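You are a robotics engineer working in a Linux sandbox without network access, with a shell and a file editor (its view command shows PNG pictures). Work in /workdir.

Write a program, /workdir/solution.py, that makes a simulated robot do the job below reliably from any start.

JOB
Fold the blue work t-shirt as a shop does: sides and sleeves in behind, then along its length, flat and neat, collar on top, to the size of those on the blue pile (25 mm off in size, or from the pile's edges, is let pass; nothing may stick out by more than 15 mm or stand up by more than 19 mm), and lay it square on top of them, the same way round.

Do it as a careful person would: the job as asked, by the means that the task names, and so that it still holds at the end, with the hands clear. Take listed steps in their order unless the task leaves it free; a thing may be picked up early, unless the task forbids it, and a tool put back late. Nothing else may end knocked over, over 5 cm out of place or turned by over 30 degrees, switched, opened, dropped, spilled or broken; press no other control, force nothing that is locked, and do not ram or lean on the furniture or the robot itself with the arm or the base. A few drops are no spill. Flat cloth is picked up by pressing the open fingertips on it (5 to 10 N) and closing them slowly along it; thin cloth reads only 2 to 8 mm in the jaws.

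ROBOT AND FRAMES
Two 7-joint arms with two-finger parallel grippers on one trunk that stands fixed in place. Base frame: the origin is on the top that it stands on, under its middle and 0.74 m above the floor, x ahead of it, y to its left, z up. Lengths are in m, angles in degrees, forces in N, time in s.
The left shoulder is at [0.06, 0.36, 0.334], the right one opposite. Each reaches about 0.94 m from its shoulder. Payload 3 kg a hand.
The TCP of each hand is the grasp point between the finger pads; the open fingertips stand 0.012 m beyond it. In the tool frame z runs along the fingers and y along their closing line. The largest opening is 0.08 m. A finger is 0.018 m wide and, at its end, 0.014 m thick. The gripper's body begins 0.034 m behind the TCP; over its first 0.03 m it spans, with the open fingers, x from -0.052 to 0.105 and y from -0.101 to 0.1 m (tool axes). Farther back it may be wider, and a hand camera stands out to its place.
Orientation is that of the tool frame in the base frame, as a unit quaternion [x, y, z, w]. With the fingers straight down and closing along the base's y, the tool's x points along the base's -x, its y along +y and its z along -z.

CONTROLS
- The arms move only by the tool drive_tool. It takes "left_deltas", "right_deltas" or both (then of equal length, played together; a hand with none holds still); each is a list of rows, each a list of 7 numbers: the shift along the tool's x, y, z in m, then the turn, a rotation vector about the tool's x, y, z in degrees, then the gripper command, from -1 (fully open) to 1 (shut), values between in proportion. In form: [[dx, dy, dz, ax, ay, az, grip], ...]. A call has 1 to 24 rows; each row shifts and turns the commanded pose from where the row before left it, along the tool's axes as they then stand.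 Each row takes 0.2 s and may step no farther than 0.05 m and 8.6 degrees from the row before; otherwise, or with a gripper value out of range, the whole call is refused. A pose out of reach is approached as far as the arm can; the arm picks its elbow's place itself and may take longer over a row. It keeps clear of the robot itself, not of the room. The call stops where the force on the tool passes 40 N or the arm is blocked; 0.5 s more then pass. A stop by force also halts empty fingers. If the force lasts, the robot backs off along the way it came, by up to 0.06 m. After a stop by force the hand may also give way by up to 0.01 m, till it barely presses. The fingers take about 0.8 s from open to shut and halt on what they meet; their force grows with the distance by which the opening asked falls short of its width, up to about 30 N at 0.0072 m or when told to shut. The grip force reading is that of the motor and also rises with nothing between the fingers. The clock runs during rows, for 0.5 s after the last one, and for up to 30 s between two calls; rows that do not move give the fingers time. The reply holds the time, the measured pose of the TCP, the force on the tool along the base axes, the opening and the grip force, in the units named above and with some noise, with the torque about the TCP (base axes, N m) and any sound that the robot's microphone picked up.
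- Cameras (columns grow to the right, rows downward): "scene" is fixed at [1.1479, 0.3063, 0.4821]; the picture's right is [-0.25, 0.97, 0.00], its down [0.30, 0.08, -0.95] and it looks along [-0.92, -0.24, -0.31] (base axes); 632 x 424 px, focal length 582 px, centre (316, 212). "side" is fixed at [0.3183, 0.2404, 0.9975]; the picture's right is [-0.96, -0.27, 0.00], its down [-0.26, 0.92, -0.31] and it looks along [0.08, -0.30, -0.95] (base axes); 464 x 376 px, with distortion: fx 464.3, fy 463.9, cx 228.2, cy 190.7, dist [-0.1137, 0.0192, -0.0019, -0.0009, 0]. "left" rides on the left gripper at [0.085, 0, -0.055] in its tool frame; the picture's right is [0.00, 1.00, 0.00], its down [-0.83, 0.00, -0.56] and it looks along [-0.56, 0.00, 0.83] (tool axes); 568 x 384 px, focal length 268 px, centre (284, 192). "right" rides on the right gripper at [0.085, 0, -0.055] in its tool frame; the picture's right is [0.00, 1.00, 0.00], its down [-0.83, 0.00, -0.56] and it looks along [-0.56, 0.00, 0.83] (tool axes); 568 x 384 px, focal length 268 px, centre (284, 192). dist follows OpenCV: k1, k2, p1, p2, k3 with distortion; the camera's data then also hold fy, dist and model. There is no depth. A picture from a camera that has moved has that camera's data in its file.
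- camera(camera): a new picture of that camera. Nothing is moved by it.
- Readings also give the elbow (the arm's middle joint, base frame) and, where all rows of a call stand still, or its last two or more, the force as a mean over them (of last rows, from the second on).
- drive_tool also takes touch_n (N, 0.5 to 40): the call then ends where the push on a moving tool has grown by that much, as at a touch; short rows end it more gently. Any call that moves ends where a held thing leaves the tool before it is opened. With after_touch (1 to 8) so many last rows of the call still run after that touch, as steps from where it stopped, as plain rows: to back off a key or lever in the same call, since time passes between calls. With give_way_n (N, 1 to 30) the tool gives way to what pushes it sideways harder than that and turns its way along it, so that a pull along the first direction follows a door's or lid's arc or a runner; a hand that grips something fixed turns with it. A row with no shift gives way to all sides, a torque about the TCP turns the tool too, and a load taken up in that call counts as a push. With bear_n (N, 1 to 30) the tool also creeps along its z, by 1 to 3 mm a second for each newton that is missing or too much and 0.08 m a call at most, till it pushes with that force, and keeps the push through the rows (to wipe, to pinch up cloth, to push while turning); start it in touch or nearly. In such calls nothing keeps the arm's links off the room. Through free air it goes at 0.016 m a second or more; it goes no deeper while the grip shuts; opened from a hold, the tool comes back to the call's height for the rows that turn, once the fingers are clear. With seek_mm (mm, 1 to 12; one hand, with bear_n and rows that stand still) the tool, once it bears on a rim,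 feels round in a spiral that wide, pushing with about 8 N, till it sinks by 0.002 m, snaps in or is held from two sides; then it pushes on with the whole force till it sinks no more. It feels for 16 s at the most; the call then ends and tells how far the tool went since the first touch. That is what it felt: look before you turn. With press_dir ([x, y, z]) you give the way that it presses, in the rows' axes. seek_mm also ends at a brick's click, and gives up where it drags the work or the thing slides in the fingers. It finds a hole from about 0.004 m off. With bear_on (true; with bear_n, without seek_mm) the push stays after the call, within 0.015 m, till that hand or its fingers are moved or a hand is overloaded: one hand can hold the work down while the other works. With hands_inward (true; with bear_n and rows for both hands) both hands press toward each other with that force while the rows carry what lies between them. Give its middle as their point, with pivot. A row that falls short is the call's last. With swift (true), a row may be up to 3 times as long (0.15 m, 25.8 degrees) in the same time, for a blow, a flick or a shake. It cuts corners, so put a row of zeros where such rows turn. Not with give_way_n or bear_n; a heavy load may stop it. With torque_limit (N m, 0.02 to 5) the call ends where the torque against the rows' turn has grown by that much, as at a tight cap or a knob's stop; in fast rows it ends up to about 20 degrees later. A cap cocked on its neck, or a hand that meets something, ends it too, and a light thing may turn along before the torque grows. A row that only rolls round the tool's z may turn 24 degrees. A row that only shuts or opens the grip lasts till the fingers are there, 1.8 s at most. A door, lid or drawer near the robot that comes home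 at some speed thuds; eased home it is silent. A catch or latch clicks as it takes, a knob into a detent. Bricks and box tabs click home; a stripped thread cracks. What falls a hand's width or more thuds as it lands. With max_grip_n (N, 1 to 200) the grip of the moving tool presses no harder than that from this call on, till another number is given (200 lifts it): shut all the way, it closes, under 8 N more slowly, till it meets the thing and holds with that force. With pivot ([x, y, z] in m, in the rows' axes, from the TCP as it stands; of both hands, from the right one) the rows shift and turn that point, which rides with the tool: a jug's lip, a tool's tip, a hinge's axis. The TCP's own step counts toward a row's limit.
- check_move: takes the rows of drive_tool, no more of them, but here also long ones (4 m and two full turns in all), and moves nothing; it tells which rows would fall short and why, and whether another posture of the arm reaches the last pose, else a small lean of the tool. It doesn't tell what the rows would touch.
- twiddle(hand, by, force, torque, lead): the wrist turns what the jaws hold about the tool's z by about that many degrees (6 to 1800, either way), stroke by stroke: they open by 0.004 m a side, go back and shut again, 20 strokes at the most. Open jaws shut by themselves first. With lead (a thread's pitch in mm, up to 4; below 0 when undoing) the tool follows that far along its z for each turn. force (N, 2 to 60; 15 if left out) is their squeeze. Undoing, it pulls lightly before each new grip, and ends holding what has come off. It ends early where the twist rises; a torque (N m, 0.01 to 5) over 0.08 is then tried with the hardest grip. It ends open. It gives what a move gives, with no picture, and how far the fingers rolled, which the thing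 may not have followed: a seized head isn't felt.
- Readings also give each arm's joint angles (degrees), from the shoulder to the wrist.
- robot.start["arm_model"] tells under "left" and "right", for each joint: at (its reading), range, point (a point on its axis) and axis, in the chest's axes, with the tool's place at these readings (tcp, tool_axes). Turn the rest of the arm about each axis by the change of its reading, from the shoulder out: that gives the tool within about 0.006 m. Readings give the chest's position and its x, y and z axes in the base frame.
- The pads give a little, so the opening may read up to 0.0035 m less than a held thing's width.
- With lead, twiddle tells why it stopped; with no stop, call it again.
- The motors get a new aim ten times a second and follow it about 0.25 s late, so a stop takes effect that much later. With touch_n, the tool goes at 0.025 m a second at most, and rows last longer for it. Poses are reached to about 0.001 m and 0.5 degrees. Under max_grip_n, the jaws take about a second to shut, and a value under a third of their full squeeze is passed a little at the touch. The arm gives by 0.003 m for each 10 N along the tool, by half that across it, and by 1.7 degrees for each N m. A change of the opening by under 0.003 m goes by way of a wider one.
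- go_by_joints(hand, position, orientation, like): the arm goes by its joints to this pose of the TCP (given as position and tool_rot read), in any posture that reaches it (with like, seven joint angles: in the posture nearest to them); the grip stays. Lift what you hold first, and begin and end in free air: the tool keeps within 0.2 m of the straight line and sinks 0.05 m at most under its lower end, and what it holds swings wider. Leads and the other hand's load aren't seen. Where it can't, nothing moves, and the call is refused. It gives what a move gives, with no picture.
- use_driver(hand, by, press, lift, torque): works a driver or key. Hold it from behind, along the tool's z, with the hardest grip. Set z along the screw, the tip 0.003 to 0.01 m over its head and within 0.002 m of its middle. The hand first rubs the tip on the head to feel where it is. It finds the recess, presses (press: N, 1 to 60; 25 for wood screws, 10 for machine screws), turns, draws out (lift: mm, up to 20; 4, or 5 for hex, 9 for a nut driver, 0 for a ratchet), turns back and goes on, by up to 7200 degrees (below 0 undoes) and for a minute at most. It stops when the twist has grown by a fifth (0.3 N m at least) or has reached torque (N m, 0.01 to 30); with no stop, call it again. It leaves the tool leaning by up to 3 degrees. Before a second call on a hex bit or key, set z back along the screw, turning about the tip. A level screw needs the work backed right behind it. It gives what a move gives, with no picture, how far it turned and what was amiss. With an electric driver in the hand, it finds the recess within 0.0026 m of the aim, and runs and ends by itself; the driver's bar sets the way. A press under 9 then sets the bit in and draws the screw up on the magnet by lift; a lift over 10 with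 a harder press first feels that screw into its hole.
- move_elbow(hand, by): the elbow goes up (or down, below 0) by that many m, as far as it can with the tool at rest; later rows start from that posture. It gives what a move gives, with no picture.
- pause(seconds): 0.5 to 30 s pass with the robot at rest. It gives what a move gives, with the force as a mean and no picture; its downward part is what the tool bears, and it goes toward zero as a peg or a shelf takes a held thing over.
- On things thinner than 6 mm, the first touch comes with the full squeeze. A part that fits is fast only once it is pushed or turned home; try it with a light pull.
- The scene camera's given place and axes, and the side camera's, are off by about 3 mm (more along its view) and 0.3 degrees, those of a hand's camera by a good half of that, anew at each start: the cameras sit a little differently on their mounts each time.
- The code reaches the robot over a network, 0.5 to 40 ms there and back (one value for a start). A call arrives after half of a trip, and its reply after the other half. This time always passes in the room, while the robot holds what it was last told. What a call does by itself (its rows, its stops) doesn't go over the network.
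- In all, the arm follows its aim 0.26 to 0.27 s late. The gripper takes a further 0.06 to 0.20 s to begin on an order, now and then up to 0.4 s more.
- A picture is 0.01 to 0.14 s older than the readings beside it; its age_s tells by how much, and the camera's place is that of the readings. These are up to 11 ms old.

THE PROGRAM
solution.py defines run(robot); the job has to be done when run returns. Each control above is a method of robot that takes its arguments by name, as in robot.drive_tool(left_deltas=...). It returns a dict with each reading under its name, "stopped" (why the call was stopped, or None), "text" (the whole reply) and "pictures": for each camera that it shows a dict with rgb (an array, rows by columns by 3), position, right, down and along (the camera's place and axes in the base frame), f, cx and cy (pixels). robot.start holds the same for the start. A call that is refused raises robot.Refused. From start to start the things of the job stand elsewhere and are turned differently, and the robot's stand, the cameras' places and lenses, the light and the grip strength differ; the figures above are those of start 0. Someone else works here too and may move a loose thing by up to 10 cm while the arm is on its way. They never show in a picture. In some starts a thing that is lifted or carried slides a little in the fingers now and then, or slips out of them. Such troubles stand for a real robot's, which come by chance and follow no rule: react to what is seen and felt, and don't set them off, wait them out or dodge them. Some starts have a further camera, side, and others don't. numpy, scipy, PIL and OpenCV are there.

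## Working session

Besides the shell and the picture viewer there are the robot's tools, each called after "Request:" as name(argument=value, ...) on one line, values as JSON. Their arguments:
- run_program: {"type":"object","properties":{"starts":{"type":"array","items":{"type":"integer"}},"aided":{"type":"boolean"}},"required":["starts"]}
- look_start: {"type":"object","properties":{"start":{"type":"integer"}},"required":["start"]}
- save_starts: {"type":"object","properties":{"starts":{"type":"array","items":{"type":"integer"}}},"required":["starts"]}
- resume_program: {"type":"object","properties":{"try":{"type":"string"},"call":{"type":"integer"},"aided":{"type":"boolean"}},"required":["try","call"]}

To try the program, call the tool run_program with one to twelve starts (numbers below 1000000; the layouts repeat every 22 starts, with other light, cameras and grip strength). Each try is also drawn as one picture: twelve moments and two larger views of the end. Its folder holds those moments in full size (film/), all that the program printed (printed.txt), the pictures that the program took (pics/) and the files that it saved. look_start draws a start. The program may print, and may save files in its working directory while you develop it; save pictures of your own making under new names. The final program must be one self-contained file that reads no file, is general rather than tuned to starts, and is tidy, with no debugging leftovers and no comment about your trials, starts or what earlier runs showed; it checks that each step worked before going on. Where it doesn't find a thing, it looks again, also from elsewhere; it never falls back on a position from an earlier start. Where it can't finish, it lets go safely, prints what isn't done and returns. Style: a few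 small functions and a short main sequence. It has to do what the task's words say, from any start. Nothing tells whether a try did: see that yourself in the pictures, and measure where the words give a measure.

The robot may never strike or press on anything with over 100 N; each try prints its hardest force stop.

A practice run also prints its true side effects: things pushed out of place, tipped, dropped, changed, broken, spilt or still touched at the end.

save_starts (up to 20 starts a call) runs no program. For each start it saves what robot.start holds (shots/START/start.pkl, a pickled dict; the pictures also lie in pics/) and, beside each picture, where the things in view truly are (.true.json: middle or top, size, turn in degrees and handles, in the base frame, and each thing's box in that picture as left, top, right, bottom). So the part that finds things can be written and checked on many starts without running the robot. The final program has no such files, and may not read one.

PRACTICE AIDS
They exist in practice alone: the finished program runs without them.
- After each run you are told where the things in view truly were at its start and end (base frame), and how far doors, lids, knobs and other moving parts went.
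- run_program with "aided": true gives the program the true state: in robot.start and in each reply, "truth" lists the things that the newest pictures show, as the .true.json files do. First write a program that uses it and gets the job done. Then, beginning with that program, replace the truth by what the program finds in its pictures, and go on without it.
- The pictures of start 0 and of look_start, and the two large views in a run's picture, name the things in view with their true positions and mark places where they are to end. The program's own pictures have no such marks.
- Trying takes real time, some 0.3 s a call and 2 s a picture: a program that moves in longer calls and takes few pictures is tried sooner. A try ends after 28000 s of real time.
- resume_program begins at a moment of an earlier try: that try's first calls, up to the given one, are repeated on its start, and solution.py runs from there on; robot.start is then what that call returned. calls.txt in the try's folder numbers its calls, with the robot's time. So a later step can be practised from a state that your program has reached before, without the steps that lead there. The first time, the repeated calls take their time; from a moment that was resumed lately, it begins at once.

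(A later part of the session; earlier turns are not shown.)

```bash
    for view in views:
        if np.abs(arms.now(hand) - view)[:6].max() > 0.01:
            arms.swing_to(hand, view)
        for mask in patches(arms.look(hand), around, *heights):
            found = accept(mask)
            if found is not None:
                return found
    raise Trouble(otherwise)


def confirm(arms, hand, mask, z, radius):
    """Looks once more just before a touch, since a thing may be moved while the arm is on its way."""
    picture = arms.look(hand)
    clear = np.zeros(picture['rgb'].shape[:2], 'f4')
    clear[:int(0.62 * len(clear))] = 1
    near = np.linalg.norm(np.indices(GRID).T - cells(arms.place(hand)[:2]), axis=-1).T * CELL < radius
    changed = (blue_at(picture, z) != mask) & near & (onto_bench(picture, clear, z) > 0.9)
    require(not ndi.binary_erosion(changed, iterations=5).any(), 'things keep being moved')


def outline(mask):
    points = max(cv2.findContours(mask.astype('u1'), cv2.RETR_EXTERNAL, cv2.CHAIN_APPROX_NONE)[0], key=len)
    return ndi.gaussian_filter1d(points[:, 0, ::-1] * CELL + CORNER, 1, axis=0, mode='wrap')


def edge(mask, point, direction, reach=0.06):
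    """The first cloth point on a line through the point, coming along the direction."""
    line = point + np.arange(-reach, reach, 0.0005)[:, None] * direction
    inside = ndi.map_coordinates(mask.astype('f4'), cells(line), order=1) > 0.5
    require(inside.any(), 'the cloth has no edge where it should')
    return line[inside.argmax()]


def box(mask, heading=None):
    """Rectangle from the collar tips to the far end; without a heading to go by, the emptier end is the collar."""
    points = outline(mask)
    chords = (np.roll(points, 12, axis=0) - points) @ [1, 1j]
    options = np.angle((chords ** 4).sum(), deg=True) / 4 + np.array([-90, 0, 90, 180])
    if heading is None:
        heading = max(options, key=lambda a: middle(mask) @ unit(a) - (points @ unit(a)).min())
    heading += min((options - heading + 180) % 360 - 180, key=abs)
    along, across = (points @ axes(heading).T).T
    ends = np.array([np.percentile(along, [0.3, 98]), np.percentile(across, [5, 95])])
    return Box(ends.mean(1) @ axes(heading), heading, *np.diff(ends).ravel(), mask)


def sides(shirt, down):
    """The shirt's left and right edge, this far down from its collar tips."""
    along, across = axes(shirt.heading)
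    return [edge(shirt.mask, shirt.centre + (down - shirt.length / 2) * along, -s * across, 0.22) for s in (1, -1)]


def find_collar(mask):
    """Fits the line of collar and shoulders: the point between the collar tips and the heading to the hem."""
    distance = (ndi.distance_transform_edt(~mask) - ndi.distance_transform_edt(mask)) * CELL
    across = np.linspace(-0.19, 0.19, 51)
    drop = np.interp(abs(across), [0, 0.03, 0.055, 0.076, 0.092, 0.2125], [0.022, 0.02, 0.013, 0, 0.013, 0.063])
    line = np.c_[drop, across]

    def fit(origins, heading):
        points = origins[:, None] + np.r_[line, line[::5] + [0.04, 0]] @ axes(heading)
        off = ndi.map_coordinates(distance, cells(points), order=1, cval=1)
        misfit = np.minimum(abs(off[:, :51]), 0.015).mean(1) + 0.02 * (off[:, 51:] > 0).mean(1)
        return misfit.min(), heading, *origins[misfit.argmin()]

    rim = outline(mask)[::3]
    _, heading, *origin = min(fit(rim - 0.022 * unit(a), a) for a in range(-180, 180, 4))
    around = origin + np.mgrid[-8:9, -8:9].reshape(2, -1).T * 0.001
    misfit, heading, *origin = min(fit(around, a) for a in heading + np.arange(-4, 4.1, 0.5))
    return (mask, np.array(origin), heading) if misfit < 0.0045 and middle(mask)[1] < 0.45 else None


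def see_work(arms, height, accept, otherwise):
    """What accept makes of the shirt at the work place, as the left hand sees it."""
    views = [looking([0.45, y], z) for y, z in ((-0.09, 0.42), (0.0, 0.48))]
    return search(arms, 'left', views, WORK, [height], lambda m: accept(m) if middle(m)[1] < 0.05 else None, otherwise)


def see_folded(arms, lengths, width, otherwise):
    """The strip or the folded shirt, if it is of about this size."""
    def accept(mask):
        shirt = box(mask, 90)
        fits = lengths[0] < shirt.length < lengths[1] and abs(shirt.width - width) < 0.05
        return shirt if fits and abs(shirt.heading - 90) < 20 else None

    return see_work(arms, 0.01, accept, otherwise)


# ---------------------------------------------------------------- the pile

def hover(p):
    """The left hand's pose raised, and moved out to where the arm need not fold up tight."""
    out = p[:2] - BASE['left']
    return np.r_[BASE['left'] + out * max(1, 0.335 / np.linalg.norm(out)), 0.15, p[3:]]


def halfway(home):
    """Place and heading at which the pile is half turned, clear of the arm's foot."""
    chord = unit(55) - unit(home.heading)
    return home.centre + max(0.22, (0.8 - home.centre[1]) / chord[1]) * chord, 55


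class Pile:
    """The blue pile, which the left hand slides over the bench."""

    def __init__(self, arms):
        self.arms, self.home, self.expected = arms, None, (BASE['left'] + [0.2, 0.3], None)
        self.see()
        self.length, self.width = self.box.length + 0.02, self.box.width + 0.008

    def see(self):
        around, heading = self.expected

        def accept(mask):
            pile = box(mask, heading)
            return pile if pile.centre[1] > 0.08 and 0.3 < pile.length < 0.44 and 0.23 < pile.width < 0.36 else None

        views = [looking([np.clip(x + 0.13, 0.32, 0.52), min(y, 0.72)], 0.48)
                 for x, y in (around, (0.2, 0.72), (0.38, 0.55), (0.38, 0.25))]
        self.box = search(self.arms, 'left', views, around, [0.01, PILE_TOP - 0.01], accept, 'the pile is not found')
        self.expected = self.box[:2]

    def way(self, side, centre, heading):
        """Poses of two fingertips that steer the pile along one arc; side is their way as seen from its heading."""
        pile = self.box
        turn = np.radians(heading - pile.heading) or 1e-6
        chord = (centre - pile.centre) @ [1, 1j]
        skew = np.angle(chord / np.exp(1j * (np.radians(pile.heading + side) + turn / 2)))
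        excess = skew - np.clip(skew, -0.45, 0.45)
        chord, skew = chord * np.exp(-1j * excess) * max(np.cos(excess), 0.05), skew - excess
        depth, breadth = np.array([self.length, self.width])[::-1 if side % 180 else 1] / 2
        bend = 2 * np.sin(turn / 2) / abs(chord)
        offset = np.clip(-0.024 * bend / np.cos(skew) - depth * np.tan(skew), 0.06 - breadth, breadth - 0.06)
        way = []
        for t, back in [(0, 0.05)] + [(t, 0.013 - 0.008 * t) for t in np.linspace(0, 1, 13)] + [(1, 0.045)]:
            moved = chord * np.expm1(1j * turn * t) / np.expm1(1j * turn)
            ahead = pile.heading + side + np.degrees(turn) * t
            tips = pile.centre + [moved.real, moved.imag] + np.array([-depth - back, offset]) @ axes(ahead)
            lean = np.interp(np.linalg.norm(tips - BASE['left']), [0.67, 0.77], [14, 4]) * (abs(side) != 180)
            way.append(pose(tips, PUSH_HEIGHT, ahead - 180, lean * unit(ahead), OPEN))
        way = np.array(way)
        way[:, 3] -= 360 * np.round((way[7, 3] - bearing(way[7, :2] - BASE['left']) + 45) / 360)
        require(np.linalg.norm(way[:, :2] - BASE['left'], axis=1).min() > 0.23, 'the pile is too near the arm')
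        return way

    def push(self, side, centre, heading):
        """Pushes the lowest shirt, with the hand leaning back so that it clears what lies on top."""
        arms, way = self.arms, self.way(side, centre, heading)
        arms.swing_to('left', hover(way[0]))
        if self.home is None:
            confirm(arms, 'left', self.box.mask, 0.03, 0.3)
        arms.one('left', shifted(way[0], dz=0.035), way[0], step=0.03)
        self.home, self.expected = self.home or self.box, (centre, (heading + self.box.heading) / 2)
        arms.one('left', *way[1:], step=0.013, snags=6)
        arms.one('left', shifted(arms.now('left'), dz=0.05), hover(arms.now('left')))
        self.see()
        require(np.linalg.norm(self.box.centre - centre) < 0.1 and abs(self.box.heading - heading) < 16,
                'the pile does not follow the push')

    def fetch(self, centre):
        """Turns the pile so that its collar points to the right, and brings it to this place."""
        self.see()
        if self.box.heading < 40:
            self.push(90, *halfway(self.home or self.box))
        if self.box.heading < 75:
            (x, y), ahead = self.box.centre, max(0.375 - self.box.centre[0], 0.1)
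            self.push(-90, np.array([x + ahead, y - ahead * (0.6 if y > 0.83 else 0.3)]), 90)
        self.push(180, centre, 90)
        require(np.linalg.norm(self.box.centre - centre) < 0.035, 'the pile does not come up to the shirt')

    def put_back(self):
        """Pushes the pile past the arm's foot and turns it back to where it stood."""
        home = self.home._replace(heading=self.home.heading + 2)
        centre, heading = halfway(home)
        ahead = max(0.39 - centre[0], 0.14)
        self.see()
        if self.box.heading > 72 and self.box.centre[1] < 0.62:
            self.push(0, centre + [ahead, -0.315 * ahead], 90)
        if self.box.heading > 72:
            self.push(90, centre, heading)
        if self.box.heading > home.heading + 16:
            self.push(-90, home.centre, home.heading)
        for _ in range(2):
            miss = home.centre - self.box.centre
            if np.linalg.norm(miss) > TOLERANCE:
                self.push(90 * round((bearing(miss) - self.box.heading) / 90), home.centre, self.box.heading)
        require(np.linalg.norm(home.centre - self.box.centre) < 0.04, 'the pile is not back in its place')


# ---------------------------------------------------------------- folding

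def slide_out(arms):
    """Finds the collar, and slides the heap away from the left arm's foot till both shoulders can be reached."""
    views = [looking([0.40, 0.05], 0.42), looking([0.46, 0.14], 0.46), looking([0.44, -0.15], 0.48)]
    arms.park('left')
    for _ in range(3):
        mask, origin, heading = search(arms, 'right', views, [0.33, 0.05], [0.004], find_collar, 'no collar is found')
        slides = np.arange(0, 0.6, 0.005)
        shoulder = origin + np.array([0.045, 0.135]) @ axes(heading) + slides[:, None] * unit(heading)
        room = np.linalg.norm(shoulder - BASE['left'], axis=1)
        if room[0] > 0.30:
            return mask, origin, heading

        def over(z):
            return {'left': pose(origin + [0.215, 0.11] @ axes(heading), z, heading + 45),
                    'right': pose(origin + [0.16, -0.19] @ axes(heading), z, heading + 70)}

        arms.go(over(0.14), over(0.032))
        for hand in HANDS:
            arms.go(arms.by([hand], dz=-0.022), step=0.005, touch_n=2)
        arms.go(arms.by(HANDS, *slides[np.argmax(room > 0.325)] * unit(heading)), step=0.018, bear_n=3)
        arms.go(arms.by(HANDS, dz=0.08), {'left': pose([0.55, 0.34], 0.16, heading + 45, gap=0.05), 'right': views[0]})
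    raise Trouble('the shoulders stay out of reach')


def spread(arms):
    """Hangs the shirt from its shoulders and lays its lower half out; the right hand keeps its shoulder."""
    mask, origin, heading = slide_out(arms)
    spots = {h: edge(mask, origin + [0.033, s] @ axes(heading), unit(heading)) + 0.012 * unit(heading)
             for h, s in (('left', 0.15), ('right', -SHOULDER))}
    half = np.linalg.norm(spots['left'] - spots['right']) / 2

    def over(dx, z):
        return {h: pose(spots[h] + [dx, 0], z, heading - 90 * SIDE[h], gap=0.05) for h in HANDS}

    def both(centre, z, a, left=0, right=0):
        return {h: pose(centre + SIDE[h] * half * unit(a + 90), z, a - 90 * SIDE[h], lean * unit(a))
                for h, lean in (('left', left), ('right', right))}

    arms.swing_to('left', over(0.04, 0.13)['left'], shoulder=55)
    arms.go(over(0.03, 0.1), over(0.01, 0.06))
    for hand in HANDS:
        confirm(arms, hand, mask, 0.004, 0.06)
    arms.go(over(0, 0.035))
    require(arms.pinch(HANDS, 0.0165) > 0.0015, 'the shoulders are not in the fingers')
    top = np.array([0.32, 0.05])
    arms.go(both((spots['left'] + spots['right']) / 2 + [0.05, -0.03], 0.1, heading),
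            both([0.42, 0.04], 0.4, 20, 0, 10), both(top, 0.69, 100, 0, 40))
    arms.jaws(HANDS, [SHUT] * 2)
    arms.go(both(top - 0.07 * unit(100), 0.6, 100, -10, 35), both(top - 0.31 * unit(100), 0.34, 100, -25, 5))
    arms.jaws(['left'], [0.05])
    arms.go({**arms.by(['left'], -0.01, 0.04, 0.09), **arms.by(['right'], 0.02, -0.03, -0.02)},
            {'left': looking([0.47, 0.12], 0.40), 'right': pose([0.53, -0.36], 0.22, 180)})


def find_hem(mask):
    """The place on the hem straight below the held shoulder, if the hem lies spread."""
    rim = outline(mask)
    near, far = (rim[np.argmax(rim @ unit(a))] for a in (140, 55))
    if 0.28 < np.linalg.norm(far - near) < 0.52 and near[1] < 0.25:
        return edge(mask, (near + far) / 2 + HEM_OFF * unit(bearing(far - near)), -unit(100), 0.1)


def take_hem(arms):
    """The left hand pinches both layers of the hem into a ridge that runs toward the held shoulder."""
    views = [looking([0.47, 0.12], 0.40), looking([0.45, 0.2], 0.46)]
    hem = search(arms, 'left', views, WORK, [0.004], find_hem, 'the hem does not lie spread')
    for inset, gap in ((0.028, 0.06), (0.04, OPEN), (0.052, OPEN)):
        arms.one('left', *(pose(hem - inset * unit(100), z, -80, gap=gap) for z in (0.09, 0.035)))
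        if arms.pinch(['left'], 0.0165) > 0.0037:
            return
        arms.jaws(['left'], [OPEN])
    raise Trouble('the hem is not in the fingers')


def fold_sides(arms, width):
    """Lifts the shirt by the line from shoulder to hem and lays it down with both sides underneath."""
    reach = {'left': width + HEM_W, 'right': width + COLLAR_W}
    near, yaw = {'left': 0.22, 'right': 0.2}, {'left': -90, 'right': 180}

    def line(half, x, z, lean, ahead=0.0, up=0.0, y=WORK[1]):
        return {h: pose([near[h] + x + ahead * reach[h], y + SIDE[h] * half], z + up * reach[h], yaw[h], (-lean, 0))
                for h in HANDS}

    left, right = arms.place('left'), arms.place('right')
    half = min(0.28, np.linalg.norm(left - right) / 2)
    arms.go(line(half, 0.29, 0.22, 0, y=(left[1] + right[1]) / 2), line(0.28, 0.28, 0.54, 5))
    arms.go(line(0.35, 0.28, 0.54, 5), step=0.005, touch_n=TENSION)
    half = (arms.place('left')[1] - arms.place('right')[1]) / 2 - RELAX
    arms.go(line(half, 0.15, 0.15, 25, up=1), line(half, 0, 0, 46, up=1), step=0.04)
    arms.go(line(half, 0, 0, 22, 0.46, 0.58), line(half, -0.005, 0.022, 0, 1), step=0.035)

    def off(dz, gap):
        return {**arms.by(['left'], 0.02, 0, dz, gap), **arms.by(['right'], 0, -0.02, dz, gap)}

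    arms.go(off(0, 0.04), step=0.008)
    arms.go(off(0.05, 0.06), {'left': looking([0.45, -0.09], 0.42), 'right': pose([0.55, -0.48], 0.2, 180, gap=0.06)})


def pair(spots, z, shift=(0, 0), gap=SHUT):
    """Both hands across the shirt; they lean where the inner one reaches past the other arm."""
    inner, outer = sorted(HANDS, key=lambda h: spots[h][0])
    past = np.clip((SIDE[outer] * (spots[inner][1] + shift[1]) - 0.08) / 0.22, 0, 1)
    swing = {inner: (-8 * past, SIDE[outer] * past * max(8, 100 * z)), outer: (-10 - 10 * past, 0)}
    return {h: pose(spots[h] + shift, z, -180 * SIDE[h], swing[h], gap) for h in HANDS}


def let_go(arms):
    """Opens both hands away from the cross fold, so that the pinched cloth falls flat."""
    arms.go(arms.by(HANDS, dy=0.018, gap=0.036), step=0.008)
    arms.go(arms.by(HANDS, dy=0.012, dz=0.02), arms.by(HANDS, dy=0.012, dz=0.06), step=0.025)


def fold_length(arms, length, width):
    """Lifts the strip where the fold belongs and lays it back with the hem end underneath."""
    strip = see_folded(arms, (0.56, 0.76), width, 'the sides are not folded in')
    along, across = axes(strip.heading)
    spots = {h: side - SIDE[h] * 0.025 * across for h, side in zip(HANDS, sides(strip, length + EXTRA))}
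    arms.swing_to('left', pair(spots, 0.15)['left'])
    arms.go(*(pair(spots, z, gap=0.06) for z in (0.15, 0.09, 0.04)))
    require(arms.pinch(HANDS, 0.02) > 0.003, 'the strip is not in the fingers')
    y = (spots['left'][1] + spots['right'][1]) / 2
    back, end = max(0.02 - LIFT, -0.33 - y), -0.045 - y
    arms.go(pair(spots, LIFT, back * along), step=0.04)
    arms.go(pair(spots, LIFT, (end + 0.05 - LIFT) * along), pair(spots, 0.035, end * along), step=0.035)
    let_go(arms)
    arms.go({'left': pose([0.27, 0], 0.2, -180, gap=OPEN), 'right': pose([0.6, -0.22], 0.17, 180, gap=OPEN)},
            {'left': pose([0.36, 0.02], 0.25, -150, gap=OPEN), 'right': pose([0.62, -0.5], 0.18, 180, gap=OPEN)})


def see_packet(arms, pile):
    return see_folded(arms, (pile.length - 0.05, pile.length + 0.06), pile.width, 'the shirt is not folded to size')


def lay_on_pile(arms, pile):
    """Takes the cross fold by its corners and draws the shirt onto the pile that lies ahead of it."""
    packet = see_packet(arms, pile)
    along, across = axes(packet.heading)
    spots = {h: edge(packet.mask, side + 0.05 * along + SIDE[h] * 0.03 * across, -along) - 0.025 * along
             for h, side in zip(HANDS[::-1], sides(packet, packet.length - 0.05))}
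    slack = [DRAG_BACK + (packet.length - pile.length) / 4, 0]
    goals = {h: pile.box.centre + (axes(packet.heading) @ (spots[h] - packet.centre) - slack) @ axes(pile.box.heading)
             for h in HANDS}

    def at(share, z, gap=SHUT):
        return pair({h: spots[h] + share * (goals[h] - spots[h]) for h in HANDS}, z, gap=gap)

    arms.swing_to('left', shifted(at(0, 0.15)['left'], 0.1, 0.08))
    arms.swing_to('right', at(0, 0.15)['right'])
    arms.go(at(0, 0.15, OPEN), at(0, 0.05, OPEN))
    require(arms.pinch(HANDS, 0.025) > 0.004, 'the fold is not in the fingers')
    arms.go(at(0.02, 0.07), at(0.15, DRAG_Z), at(1 - (DRAG_Z - 0.072) / 0.4, DRAG_Z), at(1, PILE_TOP + 0.033), step=0.03)
    let_go(arms)
    arms.go({'left': pose([0.6, 0.45], 0.2, -180, gap=OPEN), 'right': pose([0.28, 0.2], 0.2, 180, gap=OPEN)},
            {'left': pose([0.6, 0.55], 0.25, -150, gap=OPEN), 'right': looking([0.28, 0.14], 0.4, 180)})


def check_stack(arms, pile):
    """The outline of pile and shirt together must be nearly that of the pile alone."""
    views = [looking([0.28, y], 0.4, 180) for y in (0.14, 0.05)]
    stack = search(arms, 'right', views, pile.box.centre, [0.02, PILE_TOP + 0.015], lambda mask: box(mask, 90),
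                   'the shirt is not seen on the pile')
    arms.park('right')
    beyond = abs((outline(stack.mask) - pile.box.centre) @ axes(pile.box.heading).T).max(0)
    require((beyond - [pile.length / 2, pile.width / 2] < TOLERANCE).all(), 'the shirt is not square on the pile')


# ---------------------------------------------------------------- the job

def retry(arms, step, *args):
    """Runs a step that begins by looking, up to three times."""
    for tries_left in (2, 1, 0):
        try:
            return step(*args)
        except Trouble:
            if not tries_left:
                raise
            arms.withdraw()


def fold_and_stack(arms, pile):
    retry(arms, spread, arms)
    take_hem(arms)
    fold_sides(arms, pile.width)
    retry(arms, fold_length, arms, pile.length, pile.width)
    packet = see_packet(arms, pile)
    retry(arms, pile.fetch, packet.centre + [0, (packet.length + pile.length) / 2 + 0.04])
    retry(arms, lay_on_pile, arms, pile)
    check_stack(arms, pile)


def run(robot):
    arms, pile = Arms(robot), None
    try:
        pile = Pile(arms)
        fold_and_stack(arms, pile)
    except Trouble as why:
        print('The shirt is not neatly on the pile:', why)
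        arms.withdraw()
    try:
        if pile and pile.home:
            retry(arms, pile.put_back)
    except Trouble as why:
        print('The pile is not put back:', why)
        arms.withdraw()
EOF
cat > wrap.py <<'EOF'
"""logging stand-in around the robot, for experiments"""
import sys,time,traceback,inspect,numpy as np,builtins
sys.path.insert(0,'/workdir')
import fold
np.set_printoptions(precision=3,suppress=True,linewidth=200)
def log(*a):
    with open('log.txt','a') as f: builtins.print(*a,file=f)
def startid(robot):
    ids=eval(open('/workdir/ids.txt').read()); p=robot.start['left_position'][:2]
    return min(ids,key=lambda k:np.hypot(ids[k][0]-p[0],ids[k][1]-p[1]))
SKIP=('search','see_work','see_folded','see','retry','accept')
def frames():
    return [f for f in inspect.stack(0) if f.filename.endswith('fold.py') and not isinstance(f.frame.f_locals.get('self'),fold.Arms) and not f.function.startswith('<') and f.function not in SKIP]
def stage():
    S=frames(); return f'{S[0].function}:{S[0].lineno}' if S else ''
class Logged:
    def __init__(s,robot,film=()):
        s.robot=robot; s.start=robot.start; s.Refused=robot.Refused; s.n=0; s.k=0; s.t0=time.time(); s.film=film; s.hook=None
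    def call(s,name,**kw):
        s.n+=1
        if s.hook: kw=s.hook(name,kw) or kw
        try: r=getattr(s.robot,name)(**kw)
        except s.Refused as e: log(f'[{s.n}] {stage()} {name} REFUSED {str(e)[:200]}'); raise
        if name=='camera':
            T=r.get('truth'); T=(T['things'] if isinstance(T,dict) else T) or []
            log(f"  pic {s.k} {kw['camera']} {stage()}",*[('top',t['top_z']) if 'blue' in t['name'] else (t['centre'],t['yaw']) for t in T if kw['camera']!='scene' or 'blue' in t['name']]); s.k+=1; return r
        s.last=r; H=[h for h in fold.HANDS if h+'_deltas' in kw or kw.get('hand')==h]
        log(f"[{s.n} {time.time()-s.t0:.0f}s {r['time_s']:.1f}] {stage()} {'J' if name=='go_by_joints' else ''}",*[f"{h[0]}{np.round(r[h+'_position'],3).tolist()} F{np.round(r[h+'_contact_force']).astype(int).tolist() if np.linalg.norm(r[h+'_contact_force'])>2.5 else ''} w{r[h+'_width']*1e3:.1f} q{np.round(r[h+'_joint angles']).astype(int).tolist()}".replace(', ',',') for h in H])
        for l in r['text'].split('\n'):
            if l and not l.startswith(('hardest' if not r['stopped'] else 'zz','time_s','left_','right_','chest','stops so far')) and 'joints allow' not in l and 'as much as was asked' not in l: log('    !',l[:160])
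        if name=='drive_tool' and stage().split(':')[0] in s.film: s.call('camera',camera='scene')
        return r
    def __getattr__(s,name): return lambda **kw:s.call(name,**kw)
def traced(name,keep):
    f=getattr(fold,name)
    def g(*a,**k):
        r=f(*a,**k); log('   ',name,*([np.round(np.array(x,float),3) for x in r[keep]] if r is not None else [None])); return r
    setattr(fold,name,g)
traced('box',slice(0,4)); traced('find_collar',slice(1,3))
_pw=fold.Pile.way
def _way(self,s,c,h): log('    GOAL',s,np.round(c,3),round(h,1)); return _pw(self,s,c,h)
fold.Pile.way=_way
_init=fold.Trouble.__init__
def _trouble(self,*a): log('    TROUBLE',stage(),*a); _init(self,*a)
fold.Trouble.__init__=_trouble
def lenient(name):
    f=getattr(fold,name)
    def g(*a):
        try: return f(*a)
        except fold.Trouble: pass
    setattr(fold,name,g)
def stereo(where):
    look=fold.Arms.look
    def two(self,hand):
        p=look(self,hand); names=[f.function for f in frames()]
        if '/'.join(names[:2]) in where:
            self.one(hand,fold.shifted(self.now(hand),dy=0.1 if hand=='left' else -0.1)); look(self,hand)
        return p
    fold.Arms.look=two
def guarded(f,*a):
    try: return f(*a)
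    except Exception as e: log('EXC',repr(e)[:200],[f'{f.name}:{f.lineno}' for f in traceback.extract_tb(e.__traceback__)])
def last_look(robot):
    arms=fold.Arms(robot); arms.state=robot.last; p=arms.place('left'); arms.aim['left']=fold.looking(p,p[2],0)
    arms.one('left',fold.looking(p[:2]+[0,0.04],0.42,0)); arms.look('left'); arms.one('left',fold.looking(p[:2]-[0,0.06],0.42,0)); arms.look('left')
EOF
python - <<'EOF'
s=open('kmock.py').read()
i=s.index('def fake(i)'); j=s.index("if __name__")
s=s[:i]+'''def fake(i):
    """made-up masks by stage"""
    last=[]; push=fold.Pile.push; n=[0]
    def patch(picture,point,*heights):
        names=[f.function for f in inspect.stack(0)]
        if 'see' in names and not last: return [rect(np.array([0.28,0.63]),3,0.352,0.278)]
        if 'see' in names: return [rect(np.array(last[-1][0]),last[-1][1],0.352,0.278)]
        if 'slide_out' in names: return [rect([0.33,0.03],-34,0.3,0.42)]
        if 'take_hem' in names: return [rect([0.37,-0.12],100,0.42,0.36)]
        if 'fold_length' in names: return [rect([0.365,-0.15],90,0.675,0.28)]
        if 'see_packet' in names: return [rect([0.365,-0.205],90,0.38,0.285)]
        return [rect(point,90,0.372,0.286)]
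    def collar(mask): n[0]+=1; return mask,(np.array([0.128,0.191]) if n[0]==1 else np.array([0.23,0.119])),-34.
    edge=fold.edge
    def edge2(mask,point,direction,reach=0.06): return point if 'spread' in [f.function for f in inspect.stack(0)] else edge(mask,point,direction,reach)
    fold.find_collar=collar; fold.edge=edge2; fold.confirm=lambda *a:None
    fold.patches=patch; fold.Pile.push=lambda self,s,c,h:(last.append((c,h)),push(self,s,c,h))[1]
'''+s[j:]
s=s.replace("def __init__(s,i):","def __init__(s,i):")
open('kmock.py','w').write(s)
EOF
cat > exp22.py <<'EOF'
import sys; sys.path.insert(0,'/workdir')
from wrap import *
import fold
VAR={5:dict(),12:dict(RELAX=0.008),13:dict(COLLAR_W=0.006,HEM_W=-0.018),14:dict(COLLAR_W=0.006,HEM_W=-0.018,RELAX=0.008,LIFT=0.22),
15:dict(LIFT=0.25,DRAG_Z=0.13),17:dict(RELAX=0.015,DRAG_Z=0.13),18:dict(SHOULDER=0.128,TENSION=1.8),19:dict(COLLAR_W=0.006,HEM_W=-0.03,SHOULDER=0.142,RELAX=0.008),
20:dict(RELAX=0.008,LIFT=0.21,DRAG_Z=0.19),21:dict(RELAX=0.015,HEM_OFF=0.11,COLLAR_W=0.006),9:dict(RELAX=0.008,HEM_OFF=0.09),16:dict(RELAX=0.008,LIFT=0.24)}
stereo(['fold_length/fold_and_stack','see_packet/fold_and_stack','check_stack/fold_and_stack']); lenient('confirm')
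def job(robot):
    v=VAR.get(startid(robot),{}); log(startid(robot),v); vars(fold).update(v)
    fold.run(robot); last_look(robot)
def run(robot): guarded(job,Logged(robot,film=('fold_sides',)))
EOF
cp exp22.py solution.py; python kmock.py 5 | grep -v "pic " | sed -e 's/ F / /g' | cut -c1-190; rm -rf runs/999_*
```

```text
5 {}
[1 0s 2.5] __init__:360 J l[0.39,0.66,0.48] w80.1 q[-33,-2,0,99,-19,112,-35]
    box [0.28 0.63] 3.006 0.351 0.277
[3 0s 5.0] slide_out:447 J l[0.52,0.44,0.25] w80.1 q[-10,-7,0,140,0,47,-40]
[4 0s 7.5] slide_out:449 J r[0.4,0.05,0.42] w80.2 q[41,11,0,91,22,104,42]
[6 0s 10.6] slide_out:460  l[0.368,0.162,0.032] w5.0 q[11,17,13,158,-35,7,69] r[0.154,-0.056,0.032] w5.0 q[64,13,1,166,-30,1,59]
    ! ?? {'limr': '0.017 q4 row9'} 
[7 0s 12.3] slide_out:462  l[0.368,0.162,0.01] w5.0 q[18,22,6,156,-40,3,74]
[8 0s 14.0] slide_out:462  r[0.154,-0.056,0.01] w5.0 q[72,19,-7,164,-31,-4,61]
[9 0s 16.3] slide_out:463  l[0.476,0.089,0.01] w5.0 q[12,32,17,134,-30,18,66] r[0.262,-0.129,0.01] w5.0 q[49,19,-11,165,-42,-5,45]
[10 0s 19.2] slide_out:464  l[0.55,0.34,0.16] w50.0 q[-23,7,25,139,-6,34,17] r[0.4,0.05,0.42] w80.0 q[13,12,32,92,17,102,46]
    ! ?? {'limr': '0.010 q4 row1'} 
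[12 0s 21.7] spread:482 J l[0.391,0.218,0.13] w50.0 q[55,-8,-34,163,-11,24,-93]
[13 0s 24.4] spread:483  l[0.361,0.218,0.06] w50.0 q[57,8,-25,166,24,8,-116] r[0.202,-0.018,0.06] w50.0 q[28,13,31,159,-32,12,35]
[14 0s 25.5] spread:486  l[0.351,0.218,0.035] w50.0 q[45,14,-9,164,41,3,-128] r[0.192,-0.018,0.035] w50.0 q[38,18,21,157,-44,9,45]
[15 0s 26.6] spread:487  l[0.351,0.218,0.016] w50.0 q[36,18,1,162,47,-1,-134] r[0.192,-0.018,0.017] w50.0 q[43,22,14,155,-50,7,51]
[16 0s 27.9] spread:487  l[0.351,0.218,0.016] w5.0 q[36,18,1,162,47,-1,-134] r[0.192,-0.018,0.017] w5.0 q[43,22,14,155,-50,7,51]
[17 0s 33.0] spread:489  l[0.18,0.025,0.69] w5.0 q[45,-24,16,87,7,116,73] r[0.46,0.075,0.69] w5.0 q[22,0,14,76,35,85,-151]
[18 0s 33.9] spread:491  l[0.18,0.025,0.69] w5.0 q[45,-24,16,87,7,116,73] r[0.46,0.075,0.69] w5.0 q[22,0,14,76,35,85,-151]
[19 0s 36.8] spread:492  l[0.233,-0.28,0.34] w5.0 q[47,10,29,115,-4,32,87] r[0.514,-0.231,0.34] w5.0 q[8,-13,6,132,7,61,-180]
[20 0s 37.5] spread:493  l[0.233,-0.28,0.34] w50.0 q[47,10,29,115,-4,32,87]
[21 0s 40.6] spread:494  l[0.47,0.12,0.4] w80.0 q[24,5,0,101,14,105,24] r[0.53,-0.36,0.22] w5.0 q[1,-4,-1,141,0,42,-180]
[23 0s 43.9] take_hem:511  l[0.437,0.077,0.035] w60.0 q[32,24,4,141,-6,15,-39]
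[24 0s 45.0] take_hem:512  l[0.437,0.077,0.016] w60.0 q[33,27,3,140,-6,13,-38]
[25 0s 46.3] take_hem:512  l[0.437,0.077,0.016] w5.0 q[33,27,3,140,-6,13,-38]
[26 0s 49.6] fold_sides:529  l[0.5,0.12,0.54] w5.0 q[21,-6,6,94,3,96,-63] r[0.48,-0.44,0.54] w5.0 q[-3,-19,-6,107,-3,97,-189]
[28 1s 53.3] fold_sides:530  l[0.5,0.19,0.54] w5.0 q[18,-11,2,100,2,96,-70] r[0.48,-0.51,0.54] w5.0 q[-6,-16,-11,104,-4,96,-196]
[30 1s 56.2] fold_sides:532  l[0.22,0.19,0.26] w5.0 q[24,-24,5,156,21,91,-71] r[0.2,-0.51,0.283] w5.0 q[-13,-33,-14,158,-23,99,-196]
[32 1s 59.3] fold_sides:533  l[0.475,0.19,0.022] w5.0 q[22,24,0,145,-1,11,-67] r[0.478,-0.51,0.022] w5.0 q[-12,24,-6,145,12,11,-209]
    ! ?? {'limr': '0.001 q7 row11'} 
[34 1s 60.8] fold_sides:538  l[0.495,0.19,0.022] w40.0 q[21,25,0,141,-1,13,-68] r[0.478,-0.53,0.022] w40.0 q[-16,24,-5,144,9,12,-209]
    ! ?? {'limr': '0.001 q7 row4'} 
[36 1s 64.3] fold_sides:539  l[0.45,-0.09,0.42] w80.0 q[38,25,4,72,21,109,44] r[0.55,-0.48,0.2] w60.0 q[-8,4,-6,135,1,41,-194]
    ! ?? {'limr': '0.001 q7 row0'} 
[39 1s 65.6] fold_length:558  l[0.45,0.01,0.42] w80.0 q[33,12,1,90,19,107,35]
    box [ 0.365 -0.15 ] 90.0 0.672 0.278
[41 1s 68.1] fold_length:561 J l[0.251,-0.103,0.15] w80.0 q[67,9,0,138,3,32,-115]
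[42 1s 71.2] fold_length:562  l[0.251,-0.103,0.04] w60.0 q[67,25,0,136,3,18,-115] r[0.479,-0.103,0.04] w60.0 q[17,27,12,131,0,32,-151]
[43 1s 72.3] fold_length:563  l[0.251,-0.103,0.02] w60.0 q[67,29,0,135,3,16,-115] r[0.479,-0.103,0.02] w60.0 q[18,30,12,130,-1,30,-151]
[44 1s 73.6] fold_length:563  l[0.251,-0.103,0.02] w5.0 q[67,29,0,135,3,16,-115] r[0.479,-0.103,0.02] w5.0 q[18,30,12,130,-1,30,-151]
[45 1s 75.9] fold_length:566  l[0.251,-0.313,0.23] w5.0 q[59,25,15,107,17,30,-122] r[0.479,-0.313,0.23] w5.0 q[-1,-2,6,135,2,67,-176]
[46 1s 78.8] fold_length:567  l[0.251,-0.045,0.035] w5.0 q[63,22,1,145,-2,13,-114] r[0.479,-0.045,0.035] w5.0 q[20,31,15,125,-4,33,-143]
[47 1s 80.1] let_go:552  l[0.251,-0.027,0.035] w36.0 q[62,20,1,148,-2,11,-115] r[0.479,-0.027,0.035] w36.0 q[21,32,15,123,-4,34,-142]
[48 1s 81.6] let_go:553  l[0.251,-0.015,0.095] w36.0 q[61,8,2,152,-1,20,-116] r[0.479,-0.015,0.095] w36.0 q[21,25,17,123,-2,41,-141]
[49 1s 84.7] fold_length:569  l[0.36,0.02,0.25] w80.0 q[52,-10,-3,143,-1,47,-101] r[0.62,-0.5,0.18] w80.0 q[-14,16,0,121,0,43,-194]
[50 1s 87.2] see_packet:574 J l[0.45,-0.09,0.42] w80.0 q[41,25,0,72,23,109,43]
[52 1s 88.5] see_packet:574  l[0.45,0.01,0.42] w80.0 q[37,12,-3,90,19,107,34]
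    box [ 0.365 -0.205] 90.0 0.378 0.282
[54 1s 91.0] fetch:414 J l[0.41,0.63,0.48] w80.0 q[-29,-2,0,98,-17,113,-32]
    box [0.28 0.63] 3.006 0.351 0.277
    GOAL 90 [0.186 0.8  ] 55
[56 1s 93.5] push:401 J l[0.398,0.443,0.15] w80.0 q[-12,-13,0,165,-30,28,-72]
[57 1s 95.2] push:404  l[0.398,0.443,0.018] w80.0 q[-15,19,-4,154,-75,12,-32]
[58 1s 99.1] push:406  l[0.42,0.651,0.018] w80.0 q[-37,26,-3,139,-46,17,-56]
[59 1s 103.0] push:406  l[0.401,0.781,0.018] w80.0 q[-48,34,-2,124,-29,27,-58]
[60 1s 104.5] push:407  l[0.401,0.781,0.15] w80.0 q[-51,16,2,127,-23,41,-66]
[61 1s 107.0] push:408 J l[0.32,0.72,0.48] w80.0 q[-43,-6,0,104,-23,107,-45]
    box [0.186 0.8  ] 54.986 0.351 0.277
    GOAL -90 [0.375 0.743] 90
[63 1s 109.5] push:401 J l[-0.015,0.849,0.15] w80.0 q[-101,12,0,131,13,48,34]
[64 1s 111.2] push:404  l[-0.015,0.849,0.018] w80.0 q[-102,30,2,128,17,32,29]
[65 1s 114.7] push:406  l[0.119,0.724,0.018] w80.0 q[-98,20,18,154,42,12,41]
[66 1s 118.0] push:406  l[0.187,0.668,0.018] w80.0 q[-109,26,45,158,72,-5,40]
[67 1s 119.5] push:407  l[0.188,0.67,0.15] w80.0 q[-96,-17,32,167,48,30,72]
[68 1s 122.0] push:408 J l[0.505,0.72,0.48] w80.0 q[-31,26,0,61,-20,122,-38]
    box [0.375 0.743] 89.806 0.351 0.275
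    GOAL 180 [0.365 0.21 ] 90
[70 1s 124.5] push:401 J l[0.379,0.979,0.15] w80.0 q[-63,37,0,92,0,51,27]
[71 1s 126.2] push:404  l[0.379,0.979,0.018] w80.0 q[-63,51,0,89,0,40,27]
[72 1s 130.1] push:406  l[0.375,0.763,0.018] w80.0 q[-52,30,0,133,0,17,38]
[73 1s 133.8] push:406  l[0.371,0.555,0.018] w80.0 q[-32,19,0,159,1,2,57]
[74 1s 137.5] push:406  l[0.368,0.44,0.018] w80.0 q[-14,17,1,166,7,-3,70]
[75 1s 139.0] push:407  l[0.384,0.445,0.15] w80.0 q[-6,-15,-10,168,-5,27,79]
[76 1s 141.5] push:408 J l[0.495,0.21,0.48] w80.0 q[15,5,0,89,9,119,17]
    box [0.364 0.209] 89.903 0.35 0.277
[78 1s 144.0] see_packet:574 J l[0.45,-0.09,0.42] w80.0 q[41,25,0,72,23,109,43]
    box [ 0.365 -0.205] 90.0 0.378 0.282
[80 1s 146.5] lay_on_pile:590 J l[0.576,0.039,0.15] w80.0 q[31,28,0,107,6,55,-153]
[81 1s 149.0] lay_on_pile:591 J r[0.254,-0.04,0.15] w80.0 q[59,-9,0,161,0,28,-121]
[82 1s 150.9] lay_on_pile:592  l[0.476,-0.041,0.05] w80.0 q[39,34,4,114,7,39,-144] r[0.254,-0.04,0.05] w80.0 q[59,12,0,159,0,8,-121]
[83 1s 152.2] lay_on_pile:593  l[0.476,-0.041,0.025] w80.0 q[39,37,4,113,7,37,-144] r[0.254,-0.04,0.025] w80.0 q[59,18,0,158,0,4,-121]
[84 1s 153.5] lay_on_pile:593  l[0.476,-0.041,0.025] w5.0 q[39,37,4,113,7,37,-144] r[0.254,-0.04,0.025] w5.0 q[59,18,0,158,0,4,-121]
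[85 1s 157.8] lay_on_pile:594  l[0.476,0.35,0.072] w5.0 q[14,17,-12,139,6,45,-183] r[0.253,0.35,0.072] w5.0 q[69,50,5,84,9,41,-114]
[86 1s 159.1] let_go:552  l[0.476,0.368,0.072] w36.0 q[13,17,-13,139,5,45,-185] r[0.253,0.368,0.072] w36.0 q[70,53,5,78,9,44,-113]
[87 1s 160.6] let_go:553  l[0.476,0.38,0.132] w36.0 q[13,9,-15,139,2,53,-184] r[0.253,0.38,0.132] w36.0 q[70,50,5,75,8,51,-112]
[88 1s 163.3] lay_on_pile:596  l[0.6,0.55,0.25] w80.0 q[4,10,-24,119,5,52,-173] r[0.28,0.14,0.4] w80.0 q[79,-7,-3,122,-38,62,-87]
[90 1s 164.6] check_stack:603  r[0.28,0.04,0.4] w80.0 q[77,-24,-5,139,-40,61,-89]
    box [0.364 0.209] 90.0 0.37 0.284
[92 1s 167.1] check_stack:605 J r[0.52,-0.44,0.25] w80.0 q[-10,-7,0,140,0,47,-40]
[93 1s 169.6] put_back:428 J l[0.494,0.209,0.48] w80.0 q[15,5,0,89,9,119,17]
    box [0.364 0.209] 89.903 0.35 0.277
    GOAL 0 [0.39  0.734] 90
[95 1s 172.1] push:401 J l[0.355,-0.027,0.15] w80.0 q[55,12,0,131,-11,49,-27]
[96 1s 173.8] push:404  l[0.355,-0.027,0.018] w80.0 q[55,30,-1,129,-14,33,-24]
[97 1s 177.7] push:406  l[0.364,0.186,0.018] w80.0 q[47,19,-16,156,-27,15,-31]
[98 1s 181.4] push:406  l[0.374,0.392,0.018] w80.0 q[37,22,-42,163,-49,-1,-45]
[99 2s 185.1] push:406  l[0.381,0.504,0.018] w80.0 q[17,25,-43,158,-54,-5,-58]
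[100 2s 186.6] push:407  l[0.381,0.504,0.15] w80.0 q[13,-15,-40,165,-49,30,-73]
[101 2s 189.1] push:408 J l[0.52,0.72,0.48] w80.0 q[-31,30,0,54,-20,125,-38]
    box [0.39  0.735] 90.0 0.35 0.276
    GOAL 90 [0.182 0.8  ] 55
[103 2s 191.6] push:401 J l[0.583,0.669,0.15] w80.0 q[-29,29,0,103,-8,60,-24]
[104 2s 193.3] push:404  l[0.583,0.669,0.018] w80.0 q[-29,44,-1,101,-9,48,-23]
[105 2s 196.8] push:406  l[0.4,0.643,0.018] w80.0 q[-33,25,-6,140,-22,25,-35]
[106 2s 200.3] push:406  l[0.298,0.639,0.018] w80.0 q[-31,20,-19,154,-44,11,-41]
[107 2s 201.8] push:407  l[0.298,0.639,0.15] w80.0 q[-35,-9,-13,160,-29,34,-57]
[108 2s 204.3] push:408 J l[0.32,0.72,0.48] w80.0 q[-43,-6,0,104,-23,107,-45]
    box [0.182 0.8  ] 55.005 0.351 0.277
    GOAL -90 [0.28 0.63] 5.0
[110 2s 206.8] push:401 J l[0.083,0.995,0.15] w80.0 q[-91,32,0,100,14,57,46]
[111 2s 208.5] push:404  l[0.083,0.995,0.018] w80.0 q[-91,46,1,98,15,46,43]
[112 2s 212.4] push:406  l[0.273,0.901,0.018] w80.0 q[-78,40,8,110,8,40,40]
[113 2s 216.1] push:406  l[0.367,0.826,0.018] w80.0 q[-70,38,12,114,1,40,34]
[114 2s 217.6] push:407  l[0.367,0.826,0.15] w80.0 q[-72,22,14,116,4,54,34]
[115 2s 220.1] push:408 J l[0.41,0.63,0.48] w80.0 q[-29,-2,0,98,-17,113,-32]
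    box [0.28 0.63] 5.018 0.351 0.277
[117 2s 221.4]   l[0.41,0.67,0.42] w80.0 q[-31,1,-2,103,-18,104,-33]
[119 2s 222.7]   l[0.41,0.57,0.42] w80.0 q[-26,-7,3,112,-13,106,-24]
```

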